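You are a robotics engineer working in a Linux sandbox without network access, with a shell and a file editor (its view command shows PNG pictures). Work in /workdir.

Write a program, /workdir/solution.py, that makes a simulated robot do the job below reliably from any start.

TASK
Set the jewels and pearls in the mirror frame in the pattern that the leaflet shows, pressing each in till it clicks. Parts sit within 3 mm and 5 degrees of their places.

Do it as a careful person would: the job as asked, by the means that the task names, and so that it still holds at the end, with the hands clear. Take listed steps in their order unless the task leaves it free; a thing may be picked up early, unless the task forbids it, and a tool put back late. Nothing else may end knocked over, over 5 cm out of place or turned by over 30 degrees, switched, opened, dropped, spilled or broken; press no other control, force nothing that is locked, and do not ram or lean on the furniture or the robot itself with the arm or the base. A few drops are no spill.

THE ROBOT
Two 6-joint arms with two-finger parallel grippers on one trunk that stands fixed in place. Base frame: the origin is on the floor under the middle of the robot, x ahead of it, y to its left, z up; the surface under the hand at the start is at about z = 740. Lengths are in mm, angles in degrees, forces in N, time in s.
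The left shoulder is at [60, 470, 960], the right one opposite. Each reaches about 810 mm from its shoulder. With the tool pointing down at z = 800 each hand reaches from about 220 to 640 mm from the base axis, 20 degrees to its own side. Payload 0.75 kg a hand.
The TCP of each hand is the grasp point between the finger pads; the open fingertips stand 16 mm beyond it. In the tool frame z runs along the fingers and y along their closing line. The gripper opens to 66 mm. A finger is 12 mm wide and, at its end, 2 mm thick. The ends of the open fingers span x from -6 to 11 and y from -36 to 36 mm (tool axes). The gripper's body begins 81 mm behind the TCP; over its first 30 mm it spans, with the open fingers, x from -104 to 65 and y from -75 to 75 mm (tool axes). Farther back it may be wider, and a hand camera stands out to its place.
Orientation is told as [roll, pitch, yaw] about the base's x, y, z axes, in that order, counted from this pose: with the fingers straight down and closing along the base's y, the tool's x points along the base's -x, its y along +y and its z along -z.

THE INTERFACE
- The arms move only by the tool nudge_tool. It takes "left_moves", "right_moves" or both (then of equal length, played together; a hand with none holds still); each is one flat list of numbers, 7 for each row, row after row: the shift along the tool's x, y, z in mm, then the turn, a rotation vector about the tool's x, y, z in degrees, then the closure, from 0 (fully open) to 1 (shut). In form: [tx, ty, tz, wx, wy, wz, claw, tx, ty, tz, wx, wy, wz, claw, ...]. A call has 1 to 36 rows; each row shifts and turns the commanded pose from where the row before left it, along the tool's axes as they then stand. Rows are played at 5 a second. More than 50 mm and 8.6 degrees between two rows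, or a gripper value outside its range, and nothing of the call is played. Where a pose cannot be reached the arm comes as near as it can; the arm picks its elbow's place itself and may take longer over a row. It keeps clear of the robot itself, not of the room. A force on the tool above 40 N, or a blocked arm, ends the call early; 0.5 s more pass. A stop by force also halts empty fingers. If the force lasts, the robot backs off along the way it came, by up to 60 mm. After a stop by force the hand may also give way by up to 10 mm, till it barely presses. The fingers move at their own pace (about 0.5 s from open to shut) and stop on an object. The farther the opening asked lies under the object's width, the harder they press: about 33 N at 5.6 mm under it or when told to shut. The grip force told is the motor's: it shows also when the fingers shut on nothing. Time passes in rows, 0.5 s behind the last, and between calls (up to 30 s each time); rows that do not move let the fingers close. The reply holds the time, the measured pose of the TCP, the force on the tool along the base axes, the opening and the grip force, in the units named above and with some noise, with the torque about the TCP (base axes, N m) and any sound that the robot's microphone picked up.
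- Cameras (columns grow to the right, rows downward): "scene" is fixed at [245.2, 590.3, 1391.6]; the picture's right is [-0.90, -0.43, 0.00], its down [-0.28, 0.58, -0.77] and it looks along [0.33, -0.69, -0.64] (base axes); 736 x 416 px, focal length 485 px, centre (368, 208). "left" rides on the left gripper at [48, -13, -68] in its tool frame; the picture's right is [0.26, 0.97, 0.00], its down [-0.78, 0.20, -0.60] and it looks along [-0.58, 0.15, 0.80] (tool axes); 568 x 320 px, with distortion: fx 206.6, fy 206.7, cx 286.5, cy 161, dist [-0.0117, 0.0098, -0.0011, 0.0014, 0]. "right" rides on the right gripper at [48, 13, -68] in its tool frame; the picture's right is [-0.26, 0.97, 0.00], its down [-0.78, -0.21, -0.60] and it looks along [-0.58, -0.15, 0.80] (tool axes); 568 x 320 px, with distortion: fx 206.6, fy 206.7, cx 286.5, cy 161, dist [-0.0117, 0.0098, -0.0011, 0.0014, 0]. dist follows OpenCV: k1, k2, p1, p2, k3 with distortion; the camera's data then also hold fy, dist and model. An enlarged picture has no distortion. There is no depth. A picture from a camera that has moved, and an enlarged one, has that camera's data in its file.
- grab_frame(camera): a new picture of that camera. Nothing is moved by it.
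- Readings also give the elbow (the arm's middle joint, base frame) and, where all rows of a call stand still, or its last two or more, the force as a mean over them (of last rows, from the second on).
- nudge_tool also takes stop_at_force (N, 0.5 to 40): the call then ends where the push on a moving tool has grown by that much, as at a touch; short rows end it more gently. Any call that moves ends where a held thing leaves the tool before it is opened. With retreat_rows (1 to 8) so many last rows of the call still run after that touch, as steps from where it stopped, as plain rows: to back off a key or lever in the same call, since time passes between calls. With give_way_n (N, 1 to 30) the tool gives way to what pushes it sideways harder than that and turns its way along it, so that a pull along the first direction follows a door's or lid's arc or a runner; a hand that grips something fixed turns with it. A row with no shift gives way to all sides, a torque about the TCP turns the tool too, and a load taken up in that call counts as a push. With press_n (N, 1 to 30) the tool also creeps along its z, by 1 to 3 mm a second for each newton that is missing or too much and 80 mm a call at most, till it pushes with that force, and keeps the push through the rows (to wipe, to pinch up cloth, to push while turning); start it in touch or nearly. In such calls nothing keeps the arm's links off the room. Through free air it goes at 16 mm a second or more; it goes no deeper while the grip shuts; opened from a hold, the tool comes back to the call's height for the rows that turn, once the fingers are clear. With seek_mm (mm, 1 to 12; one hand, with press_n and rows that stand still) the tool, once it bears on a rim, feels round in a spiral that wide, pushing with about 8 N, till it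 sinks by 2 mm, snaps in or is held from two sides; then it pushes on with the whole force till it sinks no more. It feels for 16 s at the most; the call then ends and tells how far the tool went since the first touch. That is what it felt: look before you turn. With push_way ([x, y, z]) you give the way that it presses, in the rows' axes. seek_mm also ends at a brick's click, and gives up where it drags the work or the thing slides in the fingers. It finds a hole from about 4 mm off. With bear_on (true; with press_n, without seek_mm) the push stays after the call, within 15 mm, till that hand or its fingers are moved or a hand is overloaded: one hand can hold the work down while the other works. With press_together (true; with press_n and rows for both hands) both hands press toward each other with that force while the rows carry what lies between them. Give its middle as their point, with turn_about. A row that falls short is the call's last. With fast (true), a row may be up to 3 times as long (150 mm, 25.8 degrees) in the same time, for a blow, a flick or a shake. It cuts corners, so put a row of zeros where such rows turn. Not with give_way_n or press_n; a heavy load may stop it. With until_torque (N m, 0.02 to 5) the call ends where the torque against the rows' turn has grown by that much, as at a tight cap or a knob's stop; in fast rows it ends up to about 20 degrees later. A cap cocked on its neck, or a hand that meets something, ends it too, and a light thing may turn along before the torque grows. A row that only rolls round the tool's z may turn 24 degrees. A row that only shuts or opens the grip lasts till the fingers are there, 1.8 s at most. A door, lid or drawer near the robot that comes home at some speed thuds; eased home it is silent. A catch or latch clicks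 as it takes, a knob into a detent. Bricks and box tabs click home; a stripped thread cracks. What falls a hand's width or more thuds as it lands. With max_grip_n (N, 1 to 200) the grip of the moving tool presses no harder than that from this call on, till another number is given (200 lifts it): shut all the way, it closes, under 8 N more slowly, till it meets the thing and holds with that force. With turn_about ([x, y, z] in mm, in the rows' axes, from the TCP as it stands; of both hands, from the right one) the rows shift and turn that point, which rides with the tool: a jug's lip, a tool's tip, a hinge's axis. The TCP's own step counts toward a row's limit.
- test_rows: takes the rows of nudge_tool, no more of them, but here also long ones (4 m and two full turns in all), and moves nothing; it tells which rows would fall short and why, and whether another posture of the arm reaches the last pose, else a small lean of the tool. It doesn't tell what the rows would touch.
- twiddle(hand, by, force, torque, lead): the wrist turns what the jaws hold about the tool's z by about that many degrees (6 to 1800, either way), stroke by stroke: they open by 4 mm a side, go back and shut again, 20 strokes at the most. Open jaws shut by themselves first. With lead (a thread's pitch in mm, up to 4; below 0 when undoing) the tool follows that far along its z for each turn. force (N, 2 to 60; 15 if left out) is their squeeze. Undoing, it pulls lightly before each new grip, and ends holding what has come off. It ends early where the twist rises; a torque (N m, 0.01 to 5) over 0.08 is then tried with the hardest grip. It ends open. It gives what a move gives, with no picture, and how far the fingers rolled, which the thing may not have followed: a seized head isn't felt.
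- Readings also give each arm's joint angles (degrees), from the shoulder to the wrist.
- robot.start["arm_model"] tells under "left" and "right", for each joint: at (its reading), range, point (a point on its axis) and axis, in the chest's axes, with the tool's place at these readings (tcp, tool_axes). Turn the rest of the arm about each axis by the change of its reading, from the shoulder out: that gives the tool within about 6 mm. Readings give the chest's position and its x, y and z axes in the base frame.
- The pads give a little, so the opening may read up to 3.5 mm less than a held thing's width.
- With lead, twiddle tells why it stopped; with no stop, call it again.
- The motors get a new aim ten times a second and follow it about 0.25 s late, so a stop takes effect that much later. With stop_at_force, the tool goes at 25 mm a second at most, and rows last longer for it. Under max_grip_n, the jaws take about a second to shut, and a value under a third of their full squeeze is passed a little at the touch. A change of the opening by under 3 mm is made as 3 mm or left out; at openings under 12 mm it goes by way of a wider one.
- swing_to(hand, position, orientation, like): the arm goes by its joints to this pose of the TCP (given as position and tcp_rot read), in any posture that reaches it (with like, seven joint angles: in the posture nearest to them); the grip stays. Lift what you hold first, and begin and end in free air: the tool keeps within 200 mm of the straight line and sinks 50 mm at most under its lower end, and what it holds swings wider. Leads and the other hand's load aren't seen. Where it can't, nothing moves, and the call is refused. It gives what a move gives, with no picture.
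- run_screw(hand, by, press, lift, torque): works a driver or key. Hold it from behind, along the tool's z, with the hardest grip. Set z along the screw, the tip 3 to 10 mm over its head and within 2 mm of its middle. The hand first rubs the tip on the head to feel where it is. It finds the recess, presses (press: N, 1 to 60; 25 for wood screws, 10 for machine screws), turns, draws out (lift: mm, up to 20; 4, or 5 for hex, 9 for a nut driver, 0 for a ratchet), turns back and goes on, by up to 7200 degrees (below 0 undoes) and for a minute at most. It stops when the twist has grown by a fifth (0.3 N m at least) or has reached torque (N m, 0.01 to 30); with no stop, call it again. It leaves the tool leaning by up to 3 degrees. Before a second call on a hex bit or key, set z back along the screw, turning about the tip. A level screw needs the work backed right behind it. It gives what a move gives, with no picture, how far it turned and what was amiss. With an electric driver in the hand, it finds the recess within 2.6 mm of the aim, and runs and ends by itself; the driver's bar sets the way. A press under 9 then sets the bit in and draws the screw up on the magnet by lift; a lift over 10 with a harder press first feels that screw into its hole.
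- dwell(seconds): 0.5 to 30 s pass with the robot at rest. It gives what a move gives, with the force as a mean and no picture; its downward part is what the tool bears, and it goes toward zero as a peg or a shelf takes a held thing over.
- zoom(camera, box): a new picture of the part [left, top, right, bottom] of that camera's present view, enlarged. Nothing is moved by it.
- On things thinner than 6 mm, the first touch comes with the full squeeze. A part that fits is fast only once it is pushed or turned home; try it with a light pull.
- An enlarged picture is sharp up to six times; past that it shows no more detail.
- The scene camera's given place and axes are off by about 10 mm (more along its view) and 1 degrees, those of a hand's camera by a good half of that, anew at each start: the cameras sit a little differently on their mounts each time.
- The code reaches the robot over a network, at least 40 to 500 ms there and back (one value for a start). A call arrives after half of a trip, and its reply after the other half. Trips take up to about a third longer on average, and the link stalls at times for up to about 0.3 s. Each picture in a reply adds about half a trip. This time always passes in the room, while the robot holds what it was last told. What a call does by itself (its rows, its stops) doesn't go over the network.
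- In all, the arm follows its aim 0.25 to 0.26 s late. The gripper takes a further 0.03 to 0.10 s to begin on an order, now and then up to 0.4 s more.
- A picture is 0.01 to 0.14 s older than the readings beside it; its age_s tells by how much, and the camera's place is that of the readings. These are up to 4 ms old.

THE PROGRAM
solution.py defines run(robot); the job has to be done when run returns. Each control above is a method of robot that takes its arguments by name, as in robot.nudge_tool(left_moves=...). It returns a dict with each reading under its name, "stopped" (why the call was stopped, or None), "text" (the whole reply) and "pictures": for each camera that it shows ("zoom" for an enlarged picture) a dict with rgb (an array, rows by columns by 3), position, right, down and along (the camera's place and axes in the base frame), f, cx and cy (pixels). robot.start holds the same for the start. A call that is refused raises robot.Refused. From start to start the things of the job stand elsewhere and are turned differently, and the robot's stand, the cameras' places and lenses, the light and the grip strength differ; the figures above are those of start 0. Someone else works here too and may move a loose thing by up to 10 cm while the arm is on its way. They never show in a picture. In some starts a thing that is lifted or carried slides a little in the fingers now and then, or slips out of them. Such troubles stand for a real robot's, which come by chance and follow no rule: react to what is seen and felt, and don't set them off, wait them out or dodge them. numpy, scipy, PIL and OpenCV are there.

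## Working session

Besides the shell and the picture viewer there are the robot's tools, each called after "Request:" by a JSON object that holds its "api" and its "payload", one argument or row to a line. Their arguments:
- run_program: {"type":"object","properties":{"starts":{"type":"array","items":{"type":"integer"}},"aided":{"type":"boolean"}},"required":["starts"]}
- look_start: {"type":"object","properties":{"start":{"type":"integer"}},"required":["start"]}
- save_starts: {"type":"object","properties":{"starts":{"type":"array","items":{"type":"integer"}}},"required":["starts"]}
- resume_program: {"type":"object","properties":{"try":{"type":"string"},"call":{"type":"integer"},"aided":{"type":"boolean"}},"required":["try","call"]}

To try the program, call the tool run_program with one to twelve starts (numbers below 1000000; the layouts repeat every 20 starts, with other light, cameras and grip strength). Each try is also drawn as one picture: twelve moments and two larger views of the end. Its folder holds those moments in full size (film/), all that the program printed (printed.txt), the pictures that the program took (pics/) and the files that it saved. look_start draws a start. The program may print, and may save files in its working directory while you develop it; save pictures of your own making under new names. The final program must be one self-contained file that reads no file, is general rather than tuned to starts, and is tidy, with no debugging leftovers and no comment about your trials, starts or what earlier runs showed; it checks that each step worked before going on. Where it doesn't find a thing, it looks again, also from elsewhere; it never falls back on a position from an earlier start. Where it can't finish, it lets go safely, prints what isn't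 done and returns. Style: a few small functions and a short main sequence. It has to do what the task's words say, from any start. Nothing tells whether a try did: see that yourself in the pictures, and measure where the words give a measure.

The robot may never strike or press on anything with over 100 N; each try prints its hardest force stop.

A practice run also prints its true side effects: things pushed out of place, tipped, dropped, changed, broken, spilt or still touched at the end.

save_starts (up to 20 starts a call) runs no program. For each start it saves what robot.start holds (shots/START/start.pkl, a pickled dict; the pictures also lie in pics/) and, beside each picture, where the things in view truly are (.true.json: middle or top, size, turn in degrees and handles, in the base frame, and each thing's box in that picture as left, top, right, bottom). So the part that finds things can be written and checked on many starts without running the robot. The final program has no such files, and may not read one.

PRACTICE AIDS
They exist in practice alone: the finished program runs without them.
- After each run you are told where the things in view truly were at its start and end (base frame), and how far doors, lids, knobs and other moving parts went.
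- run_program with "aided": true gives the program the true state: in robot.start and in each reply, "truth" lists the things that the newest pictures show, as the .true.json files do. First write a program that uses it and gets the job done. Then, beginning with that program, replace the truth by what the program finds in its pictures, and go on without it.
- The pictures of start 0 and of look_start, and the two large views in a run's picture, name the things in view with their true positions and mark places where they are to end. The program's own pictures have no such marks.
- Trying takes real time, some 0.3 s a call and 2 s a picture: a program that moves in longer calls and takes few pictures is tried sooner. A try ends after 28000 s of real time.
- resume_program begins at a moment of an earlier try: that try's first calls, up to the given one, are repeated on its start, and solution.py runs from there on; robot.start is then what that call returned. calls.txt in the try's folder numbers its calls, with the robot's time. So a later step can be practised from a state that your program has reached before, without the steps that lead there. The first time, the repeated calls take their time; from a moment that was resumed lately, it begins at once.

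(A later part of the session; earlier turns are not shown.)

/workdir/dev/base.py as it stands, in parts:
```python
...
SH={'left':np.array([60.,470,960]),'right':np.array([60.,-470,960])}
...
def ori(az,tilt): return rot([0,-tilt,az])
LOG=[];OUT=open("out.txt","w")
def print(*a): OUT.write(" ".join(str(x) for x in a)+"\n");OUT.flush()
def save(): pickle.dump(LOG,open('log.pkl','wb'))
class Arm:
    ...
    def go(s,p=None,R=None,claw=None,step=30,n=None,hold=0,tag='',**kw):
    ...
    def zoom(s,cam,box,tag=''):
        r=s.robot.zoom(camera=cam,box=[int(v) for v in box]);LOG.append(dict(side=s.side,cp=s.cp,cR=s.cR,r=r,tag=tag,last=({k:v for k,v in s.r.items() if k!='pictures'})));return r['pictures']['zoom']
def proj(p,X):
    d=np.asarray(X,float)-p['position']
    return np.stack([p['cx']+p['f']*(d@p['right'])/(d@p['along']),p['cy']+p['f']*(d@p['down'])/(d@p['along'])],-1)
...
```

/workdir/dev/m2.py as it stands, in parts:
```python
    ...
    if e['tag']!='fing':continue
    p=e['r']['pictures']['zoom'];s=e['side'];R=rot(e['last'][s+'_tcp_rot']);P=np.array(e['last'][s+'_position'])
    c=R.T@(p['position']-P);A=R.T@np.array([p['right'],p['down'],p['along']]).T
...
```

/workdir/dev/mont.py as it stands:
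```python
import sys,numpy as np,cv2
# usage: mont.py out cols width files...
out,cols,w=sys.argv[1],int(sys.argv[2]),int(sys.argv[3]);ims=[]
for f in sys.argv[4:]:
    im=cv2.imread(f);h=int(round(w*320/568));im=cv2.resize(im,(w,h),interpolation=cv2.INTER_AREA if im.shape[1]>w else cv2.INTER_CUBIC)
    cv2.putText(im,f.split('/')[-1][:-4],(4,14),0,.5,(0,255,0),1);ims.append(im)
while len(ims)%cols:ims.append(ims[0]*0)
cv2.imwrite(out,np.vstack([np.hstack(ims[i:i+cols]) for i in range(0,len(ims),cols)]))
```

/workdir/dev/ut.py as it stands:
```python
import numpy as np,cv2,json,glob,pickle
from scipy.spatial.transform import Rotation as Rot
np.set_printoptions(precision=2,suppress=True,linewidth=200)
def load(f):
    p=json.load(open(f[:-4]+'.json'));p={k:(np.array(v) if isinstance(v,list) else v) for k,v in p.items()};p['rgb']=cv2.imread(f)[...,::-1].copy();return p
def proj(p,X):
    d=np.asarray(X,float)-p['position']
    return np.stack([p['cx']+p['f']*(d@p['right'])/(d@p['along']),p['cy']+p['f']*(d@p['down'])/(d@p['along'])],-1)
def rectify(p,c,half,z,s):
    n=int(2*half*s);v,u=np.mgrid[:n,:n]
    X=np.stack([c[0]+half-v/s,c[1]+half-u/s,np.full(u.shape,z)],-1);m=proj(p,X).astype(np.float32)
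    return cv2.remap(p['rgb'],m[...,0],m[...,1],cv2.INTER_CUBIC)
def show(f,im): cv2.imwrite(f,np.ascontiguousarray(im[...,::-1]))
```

View /workdir/tmp/a.png

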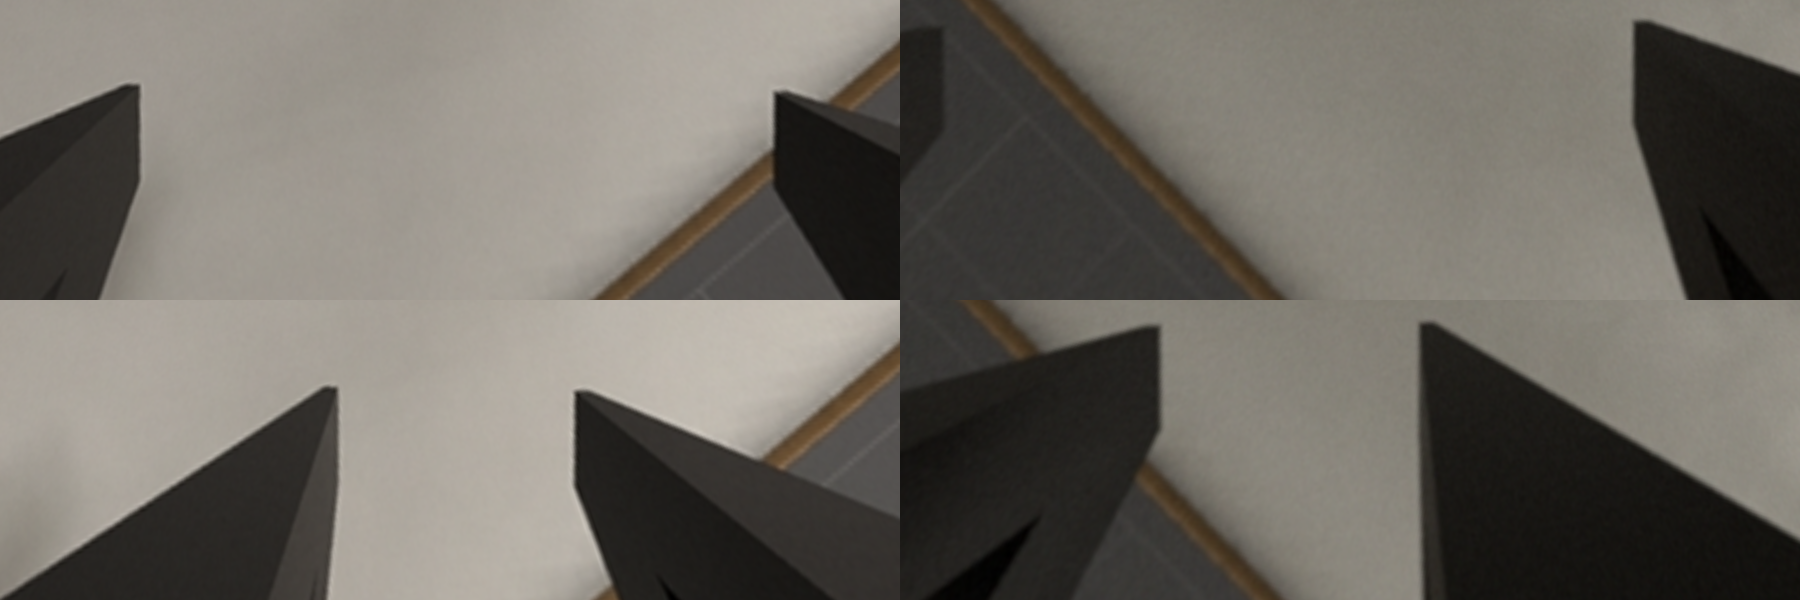

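View /workdir/tmp/b.png

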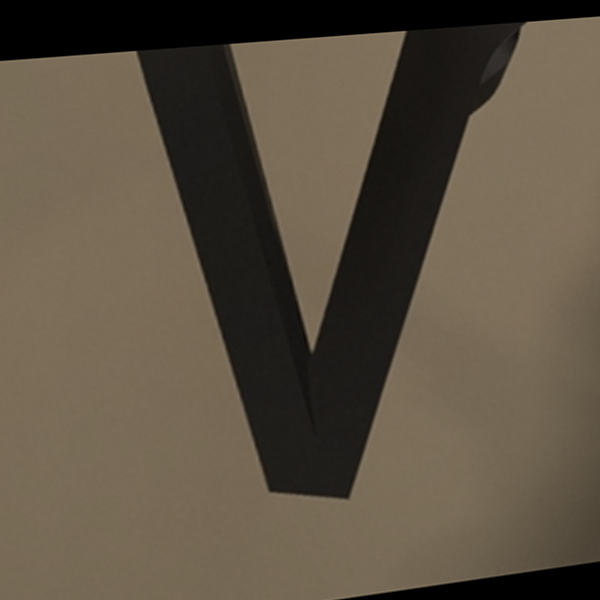

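```bash
cd /workdir
cat > dev/e4.py <<'E'
TIP=np.array([7.5,0,16])
def stance(side,X,az=None,reach=570):
    d=np.array(X,float)-SH[side]
    if az is None: az=np.degrees(np.arctan2(d[1],d[0]))
    for t in range(0,46):
        R=ori(az,t)
        if np.linalg.norm(d-R@(TIP+[0,0,200]))<reach:break
    return np.array(X,float)-R@TIP,R
def run(robot):
    L=Arm(robot,'left');R=Arm(robot,'right')
    L.go([270,330,830],ori(-40,0),hold=2)
    R.go([270,-330,830],ori(40,0),hold=2)
    for a in (L,R): a.zoom(a.side,[160,50,420,196],'fing')
    for a,js,ss in ((L,[((485,215),0),((485,275),None),((550,215),None),((615,215),0),((615,155),None),((485,155),None)],[((475,70),0),((475,70),-90),((515,70),None),((555,70),None),((595,70),None),((475,-10),None),((475,-70),-90),((555,-10),None)]),
                    (R,[((485,-235),None),((485,-295),None),((615,-295),0),((615,-235),None),((550,-175),None)],[((475,-90),0),((475,-50),None),((515,-90),None),((555,-90),None),((595,-90),0),((595,-90),None),((475,30),None),((555,-10),None)])):
        a.go(a.cp+[0,0,20],claw=.3)
        for (x,y),az in js:
            a.go(*stance(a.side,(x,y,820),az),step=40)
            a.go(*stance(a.side,(x,y,790),az),step=15,hold=1)
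            a.zoom(a.side,[0,0,568,320],f'J {x} {y} wide')
            c=LOG[-1]['r']['pictures']['zoom'];uv=proj(c,[x,y,758])
            uv=np.clip(uv,[90,50],[478,270])
            a.zoom(a.side,[uv[0]-89,uv[1]-50,uv[0]+89,uv[1]+50],f'J {x} {y} near')
            a.go(a.cp+[0,0,30])
        a.go(claw=.63)
        a.go(*stance(a.side,(460,np.sign(a.cp[1])*90,880)),hold=1)
        a.zoom(a.side,[0,0,568,320],'F far')
        for (x,y),az in ss:
            a.go(*stance(a.side,(x,y,815),az),step=40)
            a.go(*stance(a.side,(x,y,785),az),step=15,hold=1)
            a.zoom(a.side,[0,0,568,320],f'F {x} {y} wide')
            a.zoom(a.side,[142,20,426,180],f'F {x} {y} near')
            a.go(a.cp+[0,0,30])
        a.go([300,np.sign(SH[a.side][1])*330,880],ori(-np.sign(SH[a.side][1])*40,0))
    save()
E
cat dev/base.py dev/e4.py > solution.py
```

```text
(no output)
```

Request:
{"api": "run_program", "payload": {
  "starts": [0,8,3]
}}

```text
start 0: the program ran to its end; ended at 146 s after 149 calls; force stops 0; side effects: none; picture: runs/007_start0/film.png
truly, at the start (base frame, mm): square purple jewel middle [485.0, 215.0, 758.0], turned -90.0 degrees; dome pearl middle [615.0, -235.0, 759.0], turned -90.0 degrees; round pink jewel middle [485.0, 275.0, 758.0], turned -90.0 degrees; dome pearl middle [615.0, 275.0, 759.0], turned -90.0 degrees; square purple jewel middle [550.0, 155.0, 758.0], turned -90.0 degrees; round blue jewel middle [550.0, -175.0, 758.0], turned -90.0 degrees; round blue jewel middle [485.0, 155.0, 758.0], turned -90.0 degrees; dome pearl middle [550.0, 275.0, 759.0], turned -90.0 degrees; dome pearl middle [550.0, 215.0, 759.0], turned -90.0 degrees; round pink jewel middle [550.0, -295.0, 758.0], turned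 -90.0 degrees; round pink jewel middle [485.0, -295.0, 758.0], turned -90.0 degrees; square purple jewel middle [615.0, -295.0, 758.0], turned -90.0 degrees; round blue jewel middle [550.0, -235.0, 758.0], turned -90.0 degrees; dome pearl middle [615.0, 155.0, 759.0], turned -90.0 degrees; round blue jewel middle [485.0, -235.0, 758.0], turned -90.0 degrees; square purple jewel middle [615.0, 215.0, 758.0], turned -90.0 degrees
truly, at the end (base frame, mm): square purple jewel middle [485.0, 215.0, 758.0], turned -90.0 degrees; dome pearl middle [615.0, -235.0, 759.0], turned -90.0 degrees; round pink jewel middle [485.0, 275.0, 758.0], turned -90.0 degrees; dome pearl middle [615.0, 275.0, 759.0], turned -90.0 degrees; square purple jewel middle [550.0, 155.0, 758.0], turned -90.0 degrees; round blue jewel middle [550.0, -175.0, 758.0], turned -90.0 degrees; round blue jewel middle [485.0, 155.0, 758.0], turned -90.0 degrees; dome pearl middle [550.0, 275.0, 759.0], turned -90.0 degrees; dome pearl middle [550.0, 215.0, 759.0], turned -90.0 degrees; round pink jewel middle [550.0, -295.0, 758.0], turned -90.0 degrees; round pink jewel middle [485.0, -295.0, 758.0], turned -90.0 degrees; square purple jewel middle [615.0, -295.0, 758.0], turned -90.0 degrees; round blue jewel middle [550.0, -235.0, 758.0], turned -90.0 degrees; dome pearl middle [615.0, 155.0, 759.0], turned -90.0 degrees; round blue jewel middle [485.0, -235.0, 758.0], turned -90.0 degrees; square purple jewel middle [615.0, 215.0, 758.0], turned -90.0 degrees

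start 8: the program ran to its end; ended at 180 s after 149 calls; force stops 0; side effects: none; picture: runs/007_start8/film.png
truly, at the start (base frame, mm): square purple jewel middle [485.0, 215.0, 758.0], turned -90.0 degrees; dome pearl middle [615.0, -235.0, 759.0], turned -90.0 degrees; round pink jewel middle [485.0, 275.0, 758.0], turned -90.0 degrees; dome pearl middle [615.0, 275.0, 759.0], turned -90.0 degrees; square purple jewel middle [550.0, 155.0, 758.0], turned -90.0 degrees; round blue jewel middle [550.0, -175.0, 758.0], turned -90.0 degrees; round blue jewel middle [485.0, 155.0, 758.0], turned -90.0 degrees; dome pearl middle [550.0, 275.0, 759.0], turned -90.0 degrees; dome pearl middle [550.0, 215.0, 759.0], turned -90.0 degrees; round pink jewel middle [550.0, -295.0, 758.0], turned -90.0 degrees; round pink jewel middle [485.0, -295.0, 758.0], turned -90.0 degrees; square purple jewel middle [615.0, -295.0, 758.0], turned -90.0 degrees; round blue jewel middle [550.0, -235.0, 758.0], turned -90.0 degrees; dome pearl middle [615.0, 155.0, 759.0], turned -90.0 degrees; round blue jewel middle [485.0, -235.0, 758.0], turned -90.0 degrees; square purple jewel middle [615.0, 215.0, 758.0], turned -90.0 degrees
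truly, at the end (base frame, mm): square purple jewel middle [485.0, 215.0, 758.0], turned -90.0 degrees; dome pearl middle [615.0, -235.0, 759.0], turned -90.0 degrees; round pink jewel middle [485.0, 275.0, 758.0], turned -90.0 degrees; dome pearl middle [615.0, 275.0, 759.0], turned -90.0 degrees; square purple jewel middle [550.0, 155.0, 758.0], turned -90.0 degrees; round blue jewel middle [550.0, -175.0, 758.0], turned -90.0 degrees; round blue jewel middle [485.0, 155.0, 758.0], turned -90.0 degrees; dome pearl middle [550.0, 275.0, 759.0], turned -90.0 degrees; dome pearl middle [550.0, 215.0, 759.0], turned -90.0 degrees; round pink jewel middle [550.0, -295.0, 758.0], turned -90.0 degrees; round pink jewel middle [485.0, -295.0, 758.0], turned -90.0 degrees; square purple jewel middle [615.0, -295.0, 758.0], turned -90.0 degrees; round blue jewel middle [550.0, -235.0, 758.0], turned -90.0 degrees; dome pearl middle [615.0, 155.0, 759.0], turned -90.0 degrees; round blue jewel middle [485.0, -235.0, 758.0], turned -90.0 degrees; square purple jewel middle [615.0, 215.0, 758.0], turned -90.0 degrees

start 3: the program ran to its end; ended at 139 s after 149 calls; force stops 0; side effects: none; picture: runs/007_start3/film.png
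truly, at the start (base frame, mm): square purple jewel middle [485.0, 215.0, 758.0], turned -90.0 degrees; dome pearl middle [615.0, -235.0, 759.0], turned -90.0 degrees; round pink jewel middle [485.0, 275.0, 758.0], turned -90.0 degrees; dome pearl middle [615.0, 275.0, 759.0], turned -90.0 degrees; square purple jewel middle [550.0, 155.0, 758.0], turned -90.0 degrees; round blue jewel middle [550.0, -175.0, 758.0], turned -90.0 degrees; round blue jewel middle [485.0, 155.0, 758.0], turned -90.0 degrees; dome pearl middle [550.0, 275.0, 759.0], turned -90.0 degrees; dome pearl middle [550.0, 215.0, 759.0], turned -90.0 degrees; round pink jewel middle [550.0, -295.0, 758.0], turned -90.0 degrees; round pink jewel middle [485.0, -295.0, 758.0], turned -90.0 degrees; square purple jewel middle [615.0, -295.0, 758.0], turned -90.0 degrees; round blue jewel middle [550.0, -235.0, 758.0], turned -90.0 degrees; dome pearl middle [615.0, 155.0, 759.0], turned -90.0 degrees; round blue jewel middle [485.0, -235.0, 758.0], turned -90.0 degrees; square purple jewel middle [615.0, 215.0, 758.0], turned -90.0 degrees
truly, at the end (base frame, mm): square purple jewel middle [485.0, 215.0, 758.0], turned -90.0 degrees; dome pearl middle [615.0, -235.0, 759.0], turned -90.0 degrees; round pink jewel middle [485.0, 275.0, 758.0], turned -90.0 degrees; dome pearl middle [615.0, 275.0, 759.0], turned -90.0 degrees; square purple jewel middle [550.0, 155.0, 758.0], turned -90.0 degrees; round blue jewel middle [550.0, -175.0, 758.0], turned -90.0 degrees; round blue jewel middle [485.0, 155.0, 758.0], turned -90.0 degrees; dome pearl middle [550.0, 275.0, 759.0], turned -90.0 degrees; dome pearl middle [550.0, 215.0, 759.0], turned -90.0 degrees; round pink jewel middle [550.0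, -295.0, 758.0], turned -90.0 degrees; round pink jewel middle [485.0, -295.0, 758.0], turned -90.0 degrees; square purple jewel middle [615.0, -295.0, 758.0], turned -90.0 degrees; round blue jewel middle [550.0, -235.0, 758.0], turned -90.0 degrees; dome pearl middle [615.0, 155.0, 759.0], turned -90.0 degrees; round blue jewel middle [485.0, -235.0, 758.0], turned -90.0 degrees; square purple jewel middle [615.0, 215.0, 758.0], turned -90.0 degrees
```

```bash
cd /workdir; ls -d runs/007*; d=runs/007_start8; f=($d/pics/*zoom.png); python3 dev/mont.py tmp/a.png 4 440 ${f[@]:2:4} ${f[@]:6:2} ${f[9]} ${f[11]} ${f[@]:15:4} ${f[@]:21:4} ${f[@]:27:4}
```

```text
runs/007_start0
runs/007_start3
runs/007_start8
```

View /workdir/tmp/a.png

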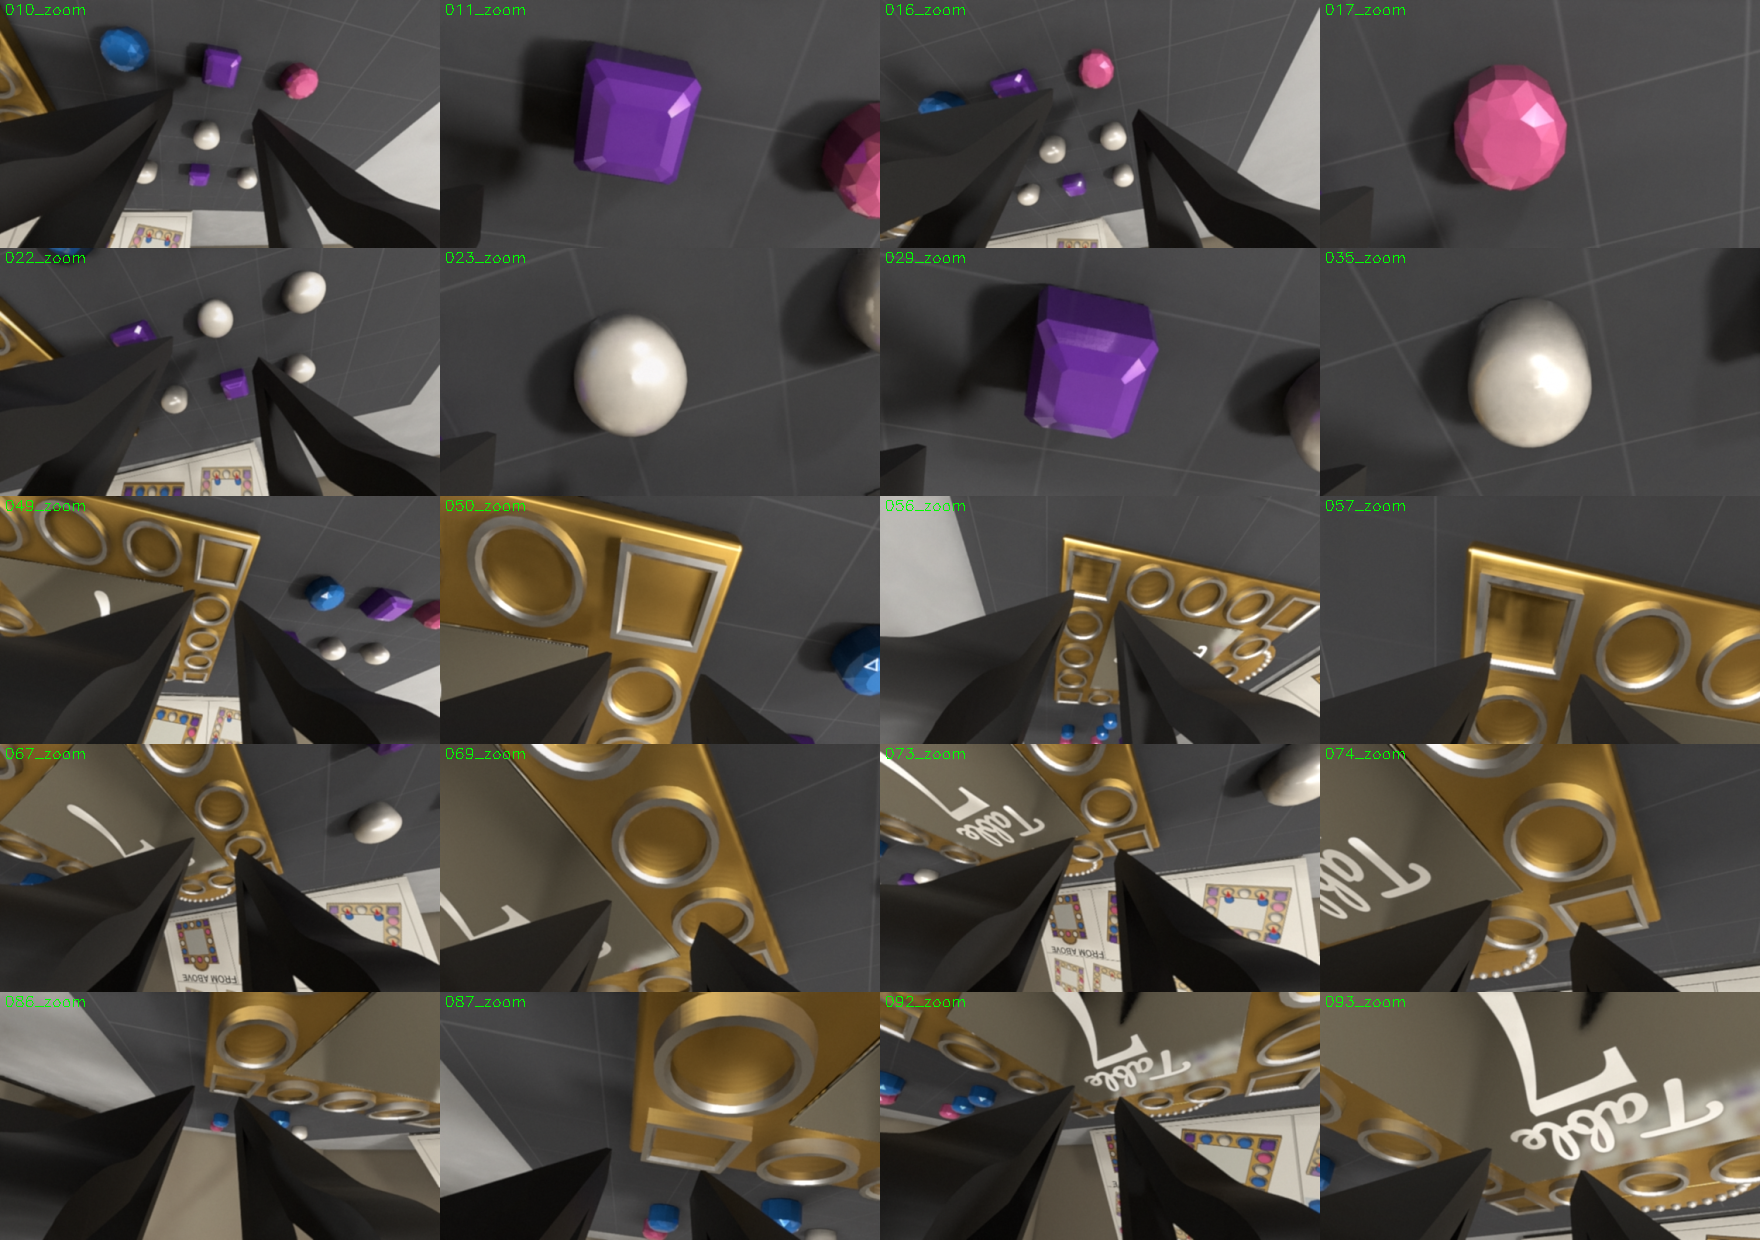

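```bash
cd /workdir; cat > dev/m3.py <<'E'
import sys;sys.path.insert(0,'dev')
from ut import *
def crop(f,c,r):
    im=cv2.imread(f)[...,::-1];M=np.array([[220/r,0,220-c[0]*220/r],[0,220/r,220-c[1]*220/r]]);return cv2.warpAffine(im,M,(440,440),flags=cv2.INTER_CUBIC)
def auto(f,h):
    im=cv2.imread(f);hsv=cv2.cvtColor(im,cv2.COLOR_BGR2HSV);m=((np.abs(hsv[...,0].astype(int)-h)<10)&(hsv[...,1]>90)).astype(np.uint8)
    n,l,s,c=cv2.connectedComponentsWithStats(m);k=1+np.argmax(s[1:,4]);return crop(f,c[k],max(s[k,2],s[k,3])*.58)
L=pickle.load(open('runs/007_start0/log.pkl','rb'));fs=sorted(glob.glob('runs/007_start0/pics/*zoom.png'));tags=[e['tag'] for e in L if 'last' in e]
F=dict(zip(tags,fs))
a=[auto(F['J 485 275 near'],165),auto(F['J 485 155 near'],104),auto(F['J 550 -175 near'],104),crop('runs/003_start0/pics/003_zoom.png',(650,240),75)]
b=[auto(F['J 485 215 near'],137),auto(F['J 615 215 near'],137),crop('runs/003_start15/pics/003_zoom.png',(80,222),90),crop('runs/003_start15/pics/003_zoom.png',(380,298),85)]
show('tmp/a.png',np.vstack([np.hstack(a),np.hstack(b)]))
E
python3 dev/m3.py
```

```text
(no output)
```

View /workdir/tmp/a.png

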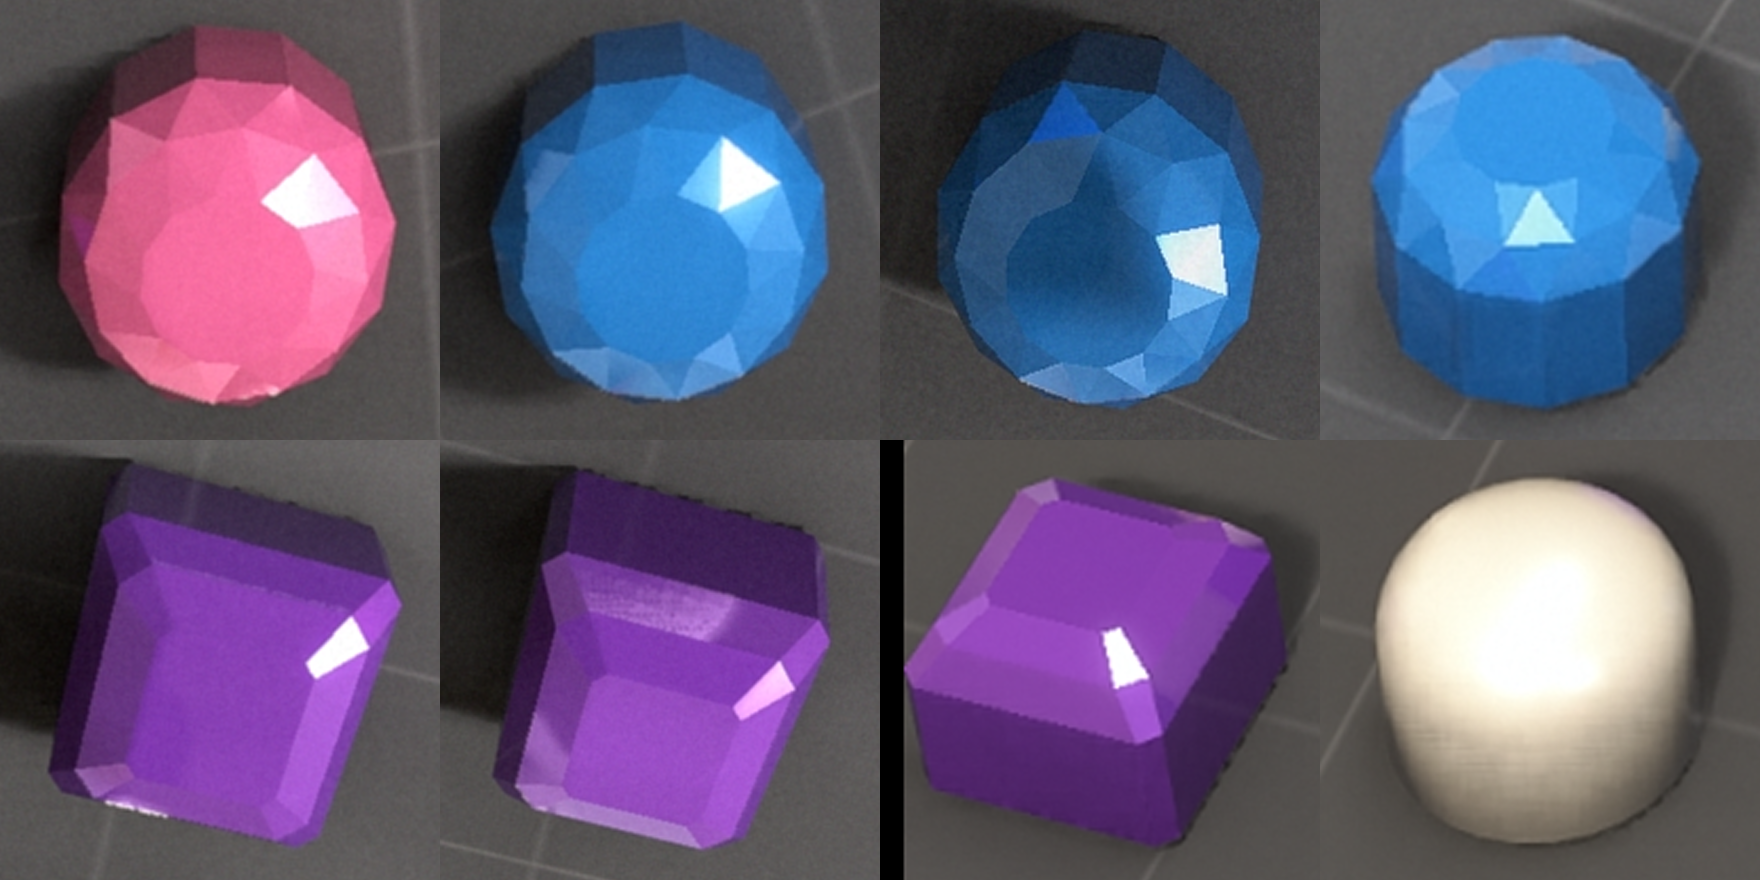

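```bash
cd /workdir; cat > dev/v0.py <<'E'
import cv2
import numpy as np
from scipy.spatial.transform import Rotation
from scipy.ndimage import gaussian_filter1d

PITCH=40.
TIP=np.array([7.5,0,16])
DOWN=np.diag([-1.,1,-1])
SOCKETS=[(i,j) for i in range(-2,3) for j in range(-2,3) if max(abs(i),abs(j))==2]
G=dict(ring=14.65,sq=14.1,half=1.0)

def pose(rotation=np.eye(3),position=(0,0,0)):
    T=np.eye(4);T[:3,:3]=rotation;T[:3,3]=position;return T
def turn(v): return Rotation.from_rotvec(v,degrees=True).as_matrix()
def apply(T,X): return np.asarray(X,float)@T[:3,:3].T+T[:3,3]
inv=np.linalg.inv
def unit(v): return v/np.linalg.norm(v,axis=-1,keepdims=True)
def nudged(T,step,pivot):
    R=turn(step[3:]);return pose(R,pivot-R@pivot+step[:3])@T
def tool_pose(r,side): return pose(Rotation.from_euler('xyz',r[side+'_tcp_rot'],degrees=True).as_matrix()@DOWN,r[side+'_position'])
def camera_pose(p):
    u,_,v=np.linalg.svd(np.array([p['right'],p['down'],p['along']],float).T);return pose(u@v,p['position'])

class View:
    def __init__(s,p,T=None):
        s.rgb=cv2.GaussianBlur(p['rgb'].astype(np.float32),(0,0),0.8);s.f=p['f'];s.c=np.array([p['cx'],p['cy']])-0.5
        s.T=camera_pose(p) if T is None else T
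        s.free=np.ones(s.rgb.shape[:2],np.float32)
    def project(s,X):
        c=apply(inv(s.T),X);return s.c+s.f*c[...,:2]/np.maximum(c[...,2:],1e-3)
    def rays(s,uv):
        d=(np.asarray(uv,float)-s.c)/s.f
        return unit(np.concatenate([d,np.ones_like(d[...,:1])],-1)@s.T[:3,:3].T)
    def sample(s,uv,image=None):
        uv=np.clip(uv,-1e4,1e4).astype(np.float32)
        return cv2.remap(s.rgb if image is None else image,uv[...,0],uv[...,1],cv2.INTER_LINEAR)
    def hide(s,X):
        c=apply(inv(s.T),X)
        if (c[:,2]>5).sum()>2:
            cv2.fillConvexPoly(s.free,cv2.convexHull(np.round(s.project(X[c[:,2]>5])).astype(np.int32)),0)

def finger(sign,opening,margin=0.7):
    return np.array([[2.5+a*(w+margin),sign*(opening/2+y),z] for z,w,t in((16+margin,5,1.3),(-35,21,19)) for a in(-1,1) for y in(-margin,t+margin)])

def calibrate(p,mount,opening):
    v=View(p,mount);k=10
    x,y=np.mgrid[30:-10:-1/k,-55:55:1/k]
    uv=v.project(np.stack([x,y,np.full_like(x,16)],-1))
    g=v.sample(uv).mean(-1);inside=v.sample(uv,v.free)>.99
    bright=np.median(g[inside&(abs(y)<15)]);
    dark=(g<0.55*bright)&inside
    corners=[]
    for sign in(-1,1):
        n,lab,st,_=cv2.connectedComponentsWithStats((dark&(y*sign>12)).astype(np.uint8))
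        m=lab==1+np.argmax(st[1:,4])
        score=np.where(m,x-0.5*sign*y,-1e9);i,j=np.unravel_index(score.argmax(),m.shape)
        across=np.abs(np.diff(g[i+10:i+60,j-10:j+11].mean(0)))**2
        along=np.abs(np.diff(g[i-10:i+11,j+sign*8-2:j+sign*8+3].mean(1)))**2
        corners.append([x[i,j]-(along@np.arange(-9.5,10)/along.sum())/k,y[i,j]+(across@np.arange(-9.5,10)/across.sum())/k,16])
    a,b=np.array(corners)-mount[:3,3]
    R=turn([0,0,np.degrees(np.arctan2(b[0]-a[0],b[1]-a[1]))])
    return pose(R@mount[:3,:3],TIP-R@(a+b)/2*opening/np.linalg.norm(b-a))

def rim_points():
    P,N=[],[]
    a=np.radians(np.arange(0,360,10));ring=np.stack([np.cos(a),np.sin(a),0*a],-1)
    for i,j in SOCKETS:
        c=np.array([i,j,0])*PITCH
        if abs(i)==abs(j):
            for n in ring[::9]:
                for t in np.linspace(-11,11,9): P.append(c+G['sq']*n+t*np.cross(n,[0,0,1]));N.append(n)
        else: P+=list(c+G['ring']*ring);N+=list(ring)
    return np.array(P),np.array(N)

def align(score,t,J,noise,prior,spread,start=None):
    """soft assignment"""
    step=np.zeros(J.shape[1]) if start is None else start
    for s in np.geomspace(spread,0.15,10).repeat(2):
        width=np.hypot(s,noise)[:,None]
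        w=score*np.exp(-.5*((t-(J@step)[:,None])/width)**2)
        mass=w.sum(1)*(t[1]-t[0])/width[:,0];found=(w*t).sum(1)/(w.sum(1)+1e-12)
        trust=mass/(mass+0.15)
        W=trust/width[:,0]**2
        step=np.linalg.solve((J.T*W)@J+np.diag(prior**-2.),(J.T*W)@found)
    return step,trust,found-J@step,np.linalg.inv((J.T*W)@J+np.diag(prior**-2.))

def rim_scores(v,F,reach,d=0.2):
    P,N=rim_points();P=apply(F,P);N=N@F[:3,:3].T
    tangent=np.cross(N,F[:3,2]);m=unit(np.cross(P-v.T[:3,3],tangent))
    uv=v.project(P);e=unit(v.project(P+.1*tangent)-uv+1e-9);dn=(v.project(P+.1*N)-uv)*10
    res=np.abs(dn[:,0]*e[:,1]-dn[:,1]*e[:,0])
    keep=(res>0.7)&(v.sample(uv[None],v.free)[0]>.99)
    P,N,m,res,tangent=P[keep],N[keep],m[keep],res[keep],tangent[keep]
    t=np.arange(-reach-2,reach+2+d/2,d)
    X=P[:,None]+t[:,None]*N[:,None]
    rgb=np.mean([v.sample(v.project(X+o*tangent[:,None])) for o in(-.5,0,.5)],0)
    free=v.sample(v.project(X),v.free)>.99
    lg=np.log(gaussian_filter1d(rgb,.7,axis=1)+15)
    gold=lg[...,0]-lg[...,2]
    dg=np.gradient(gold,d,axis=1);dl=np.gradient(lg[...,1],d,axis=1)
    k=int(round(G['half']/d));sh=lambda a,n:np.roll(a,-n,1)
    blur=np.hypot(.5,1.5/res)[:,None]
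    def sat(a): a=(a*blur/.12)**2;return a/(1+a)
    outer=np.hypot(np.maximum(dg,0)*2,dl*.5);inner=np.hypot(np.maximum(-dg,0)*2,dl*.7)
    def peak(a):
        from scipy.ndimage import maximum_filter1d
        return sat(a)*(a/(maximum_filter1d(a,7,axis=1)+1e-6))**3
    silver=np.clip((np.maximum(sh(gold,2*k),sh(gold,-2*k))-gold+.05)/.25,0,1)
    so,si=sh(peak(outer),k),sh(peak(inner),-k)
    score=silver*(.25*so+.15*si+.6*so*si)*(sh(free,2*k)&sh(free,-2*k)&free)
    ok=abs(t)<=reach
    return P,m/(m*N).sum(1)[:,None],res,t[ok],score[:,ok]

def track_frame(v,F,pivot,reach=4.,prior=(4,4,4,2,2,2),rounds=3):
    prior=np.array(prior,float)
    for r in [reach]+[1.5]*(rounds-1):
        P,m,res,t,score=rim_scores(v,F,r*1.3)
        J=np.hstack([m,np.radians(np.cross(P-pivot,m))])
        step,trust,err,cov=align(score,t,J,0.4/res,prior,r/2)
        F=nudged(F,step,pivot)
    return F,dict(n=len(P),support=trust.mean(),rms=np.sqrt((trust*err**2).sum()/trust.sum()),sd=np.sqrt(np.diag(cov)),P=P,trust=trust,err=err)
E
cat > dev/t1.py <<'E'
import sys;sys.path.insert(0,'dev')
from ut import show,pickle
from v0 import *
np.set_printoptions(precision=2,suppress=True,linewidth=200)
def views(run):
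    L=pickle.load(open(f'runs/{run}/log.pkl','rb'));M={};out=[]
    for e in L:
        if 'last' not in e:continue
        s=e['side'];T=tool_pose(e['last'],s);p=e['r']['pictures']['zoom'];w=e['last'][s+'_grip_width']
        if e['tag']=='fing':
            m0=inv(T)@camera_pose(p);M[s]=calibrate(p,m0,w);print(run,s,m0[:3,3],M[s][:3,3],Rotation.from_matrix(M[s][:3,:3]@m0[:3,:3].T).as_rotvec(degrees=True));continue
        v=View(p,T@M[s]);v.tool=T;v.tag=e['tag'];v.side=s;v.q=np.array(e['last'][s+'_joint angles']);v.raw=p['rgb'];v.w=w
        for sg in(-1,1):v.hide(apply(T,finger(sg,w)))
        out.append(v)
    return out
def draw(v,F,sc=1):
    im=(v.raw*(0.6+0.4*v.free[...,None])).astype(np.uint8);im=cv2.resize(im,None,fx=sc,fy=sc,interpolation=cv2.INTER_CUBIC)
    P,N=rim_points()
    for o in(-1,1):
        for u in v.project(apply(F,P+o*N*G['half'])):
            u=np.round((u+.5)*sc-.5).astype(int)
            if 0<=u[0]<im.shape[1] and 0<=u[1]<im.shape[0]: im[u[1],u[0]]=(255,0,0);im[u[1],min(u[0]+1,im.shape[1]-1)]=(255,0,0)
    return im
if __name__=='__main__':
    F0=pose(position=(555,-10,763));ims=[]
    for v in views(sys.argv[1]):
        if v.tag[0]!='F':continue
        tip=apply(v.tool,TIP)
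        if 'far' in v.tag: E=np.eye(4);reach=10
        else: reach=5 if 'wide' in v.tag else 1.5
        F,info=track_frame(v,E@F0,tip-[0,0,22 if reach<10 else 110],reach,prior=(reach,)*3+(2,)*3)
        E=F@inv(F0)
        print(v.side[0],v.tag.ljust(18),'true-read',apply(inv(E),tip)-tip,Rotation.from_matrix(E[:3,:3].T).as_rotvec(degrees=True),info['n'],'%.2f %.2f'%(info['support'],info['rms']),info['sd'][:3])
        if 'near' not in v.tag: ims.append(draw(v,F))
    show('tmp/a.png',np.vstack([np.hstack(ims[i:i+3]) for i in range(0,9,3)]))
E
python3 dev/t1.py 007_start0
```

```text
007_start0 left [ 48.72 -11.83 -67.11] [ 49.24  -8.06 -66.08] [-0.   -0.    0.34]
007_start0 right [ 47.34  13.46 -68.47] [ 45.    10.09 -63.93] [ 0.   -0.   -0.02]
l F far              true-read [-1.66 -3.26 -2.02] [-1.96 -2.11 -0.15] 102 0.77 0.09 [0.23 0.17 0.8 ]
l F 475 70 wide      true-read [-4.77 -4.29  3.04] [-2.2  -1.79 -0.29] 344 0.60 0.12 [0.06 0.05 0.1 ]
l F 475 70 near      true-read [-3.28 -6.24 -0.37] [-0.93 -2.59 -0.47] 117 0.80 0.05 [0.07 0.05 0.13]
l F 475 70 wide      true-read [-2.31 -4.67 -0.58] [-1.08 -2.39 -0.21] 347 0.75 0.07 [0.04 0.05 0.09]
l F 475 70 near      true-read [-2.19 -4.7  -0.74] [-1.52 -2.47 -0.27] 131 0.82 0.05 [0.04 0.07 0.15]
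l F 515 70 wide      true-read [-3.11 -5.27  0.39] [-0.87 -2.67 -0.23] 234 0.79 0.07 [0.05 0.06 0.11]
l F 515 70 near      true-read [-2.92 -5.29  0.33] [-1.01 -2.49 -0.3 ] 119 0.86 0.04 [0.04 0.04 0.09]
l F 555 70 wide      true-read [-3.63 -5.38  1.73] [-0.8  -2.46 -0.32] 178 0.77 0.07 [0.07 0.05 0.09]
l F 555 70 near      true-read [-3.63 -5.35  1.7 ] [-0.89 -2.32 -0.33] 130 0.80 0.06 [0.1  0.06 0.17]
l F 595 70 wide      true-read [-3.98 -4.89  2.25] [-2.51 -4.1  -0.31] 146 0.70 0.14 [0.12 0.07 0.16]
l F 595 70 near      true-read [-3.24 -4.51  2.09] [-2.82 -2.19 -0.39] 138 0.63 0.11 [0.11 0.06 0.14]
l F 475 -10 wide     true-read [-4.41 -6.08  1.36] [-1.24 -2.32 -0.29] 261 0.78 0.07 [0.05 0.04 0.08]
l F 475 -10 near     true-read [-4.33 -6.24  1.22] [-1.27 -2.54 -0.38] 113 0.79 0.07 [0.08 0.06 0.12]
l F 475 -70 wide     true-read [-2.82 -4.04  2.92] [ 2.12 -2.78  1.16] 151 0.62 0.13 [0.06 0.18 0.13]
l F 475 -70 near     true-read [-3.01 -4.5   3.65] [ 4.8  -2.86  1.53] 115 0.58 0.10 [0.05 0.17 0.12]
l F 555 -10 wide     true-read [-6.49  0.55 13.92] [ 4.15 -0.75  0.69] 218 0.34 0.14 [0.1  0.18 0.06]
l F 555 -10 near     true-read [-7.83  2.81 15.02] [ 3.42 -0.45 -0.96] 189 0.31 0.13 [0.17 0.29 0.12]
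r F far              true-read [ 0.6  12.58  1.67] [-7.01 -3.79  3.54] 122 0.75 0.09 [0.14 0.13 0.61]
r F 475 -90 wide     true-read [0.01 9.44 0.81] [-7.35 -5.74  2.56] 325 0.34 0.17 [0.06 0.05 0.12]
r F 475 -90 near     true-read [-3.78  5.56 -1.4 ] [ -2.83 -11.45   5.07] 123 0.58 0.11 [0.05 0.05 0.14]
r F 475 -50 wide     true-read [-3.11  7.42 -1.11] [-3.66 -8.09  4.54] 196 0.66 0.15 [0.07 0.04 0.14]
r F 475 -50 near     true-read [-2.81  7.03 -0.73] [-2.95 -7.19  4.86] 152 0.63 0.10 [0.06 0.04 0.13]
r F 515 -90 wide     true-read [-3.06  5.02  0.05] [  1.41 -10.85   3.89] 239 0.53 0.13 [0.05 0.06 0.12]
r F 515 -90 near     true-read [-3.71  4.8   1.78] [  0.94 -10.26   4.72] 109 0.63 0.11 [0.05 0.05 0.12]
r F 555 -90 wide     true-read [-7.18  3.46  5.11] [  3.78 -14.32   3.4 ] 155 0.43 0.14 [0.07 0.06 0.12]
r F 555 -90 near     true-read [-6.7   2.17  4.67] [  5.79 -13.27   3.68] 128 0.30 0.12 [0.13 0.09 0.28]
r F 595 -90 wide     true-read [-9.46  7.63 12.39] [  4.79 -15.3    2.47] 154 0.28 0.14 [0.26 0.14 0.33]
r F 595 -90 near     true-read [-9.76  8.28 13.14] [  4.84 -15.41   1.98] 160 0.20 0.12 [0.2  0.13 0.27]
r F 595 -90 wide     true-read [-10.64   9.74   8.66] [  6.23 -19.15   1.6 ] 140 0.27 0.11 [0.17 0.08 0.26]
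r F 595 -90 near     true-read [-10.86   9.51   8.17] [  5.9  -20.     2.02] 166 0.21 0.12 [0.14 0.07 0.21]
r F 475 30 wide      true-read [ -9.76   6.76 -20.31] [  5.04 -20.22   2.  ] 114 0.24 0.16 [0.25 0.17 0.25]
r F 475 30 near      true-read [-11.11   7.26 -19.74] [  5.34 -20.42   2.69] 98 0.23 0.12 [0.25 0.19 0.27]
r F 555 -10 wide     true-read [-13.51   9.21   6.05] [  6.12 -20.45   3.31] 162 0.29 0.17 [0.1  0.18 0.06]
r F 555 -10 near     true-read [-10.77  11.99   4.86] [  5.64 -20.65   2.73] 191 0.13 0.17 [0.19 0.43 0.22]
```

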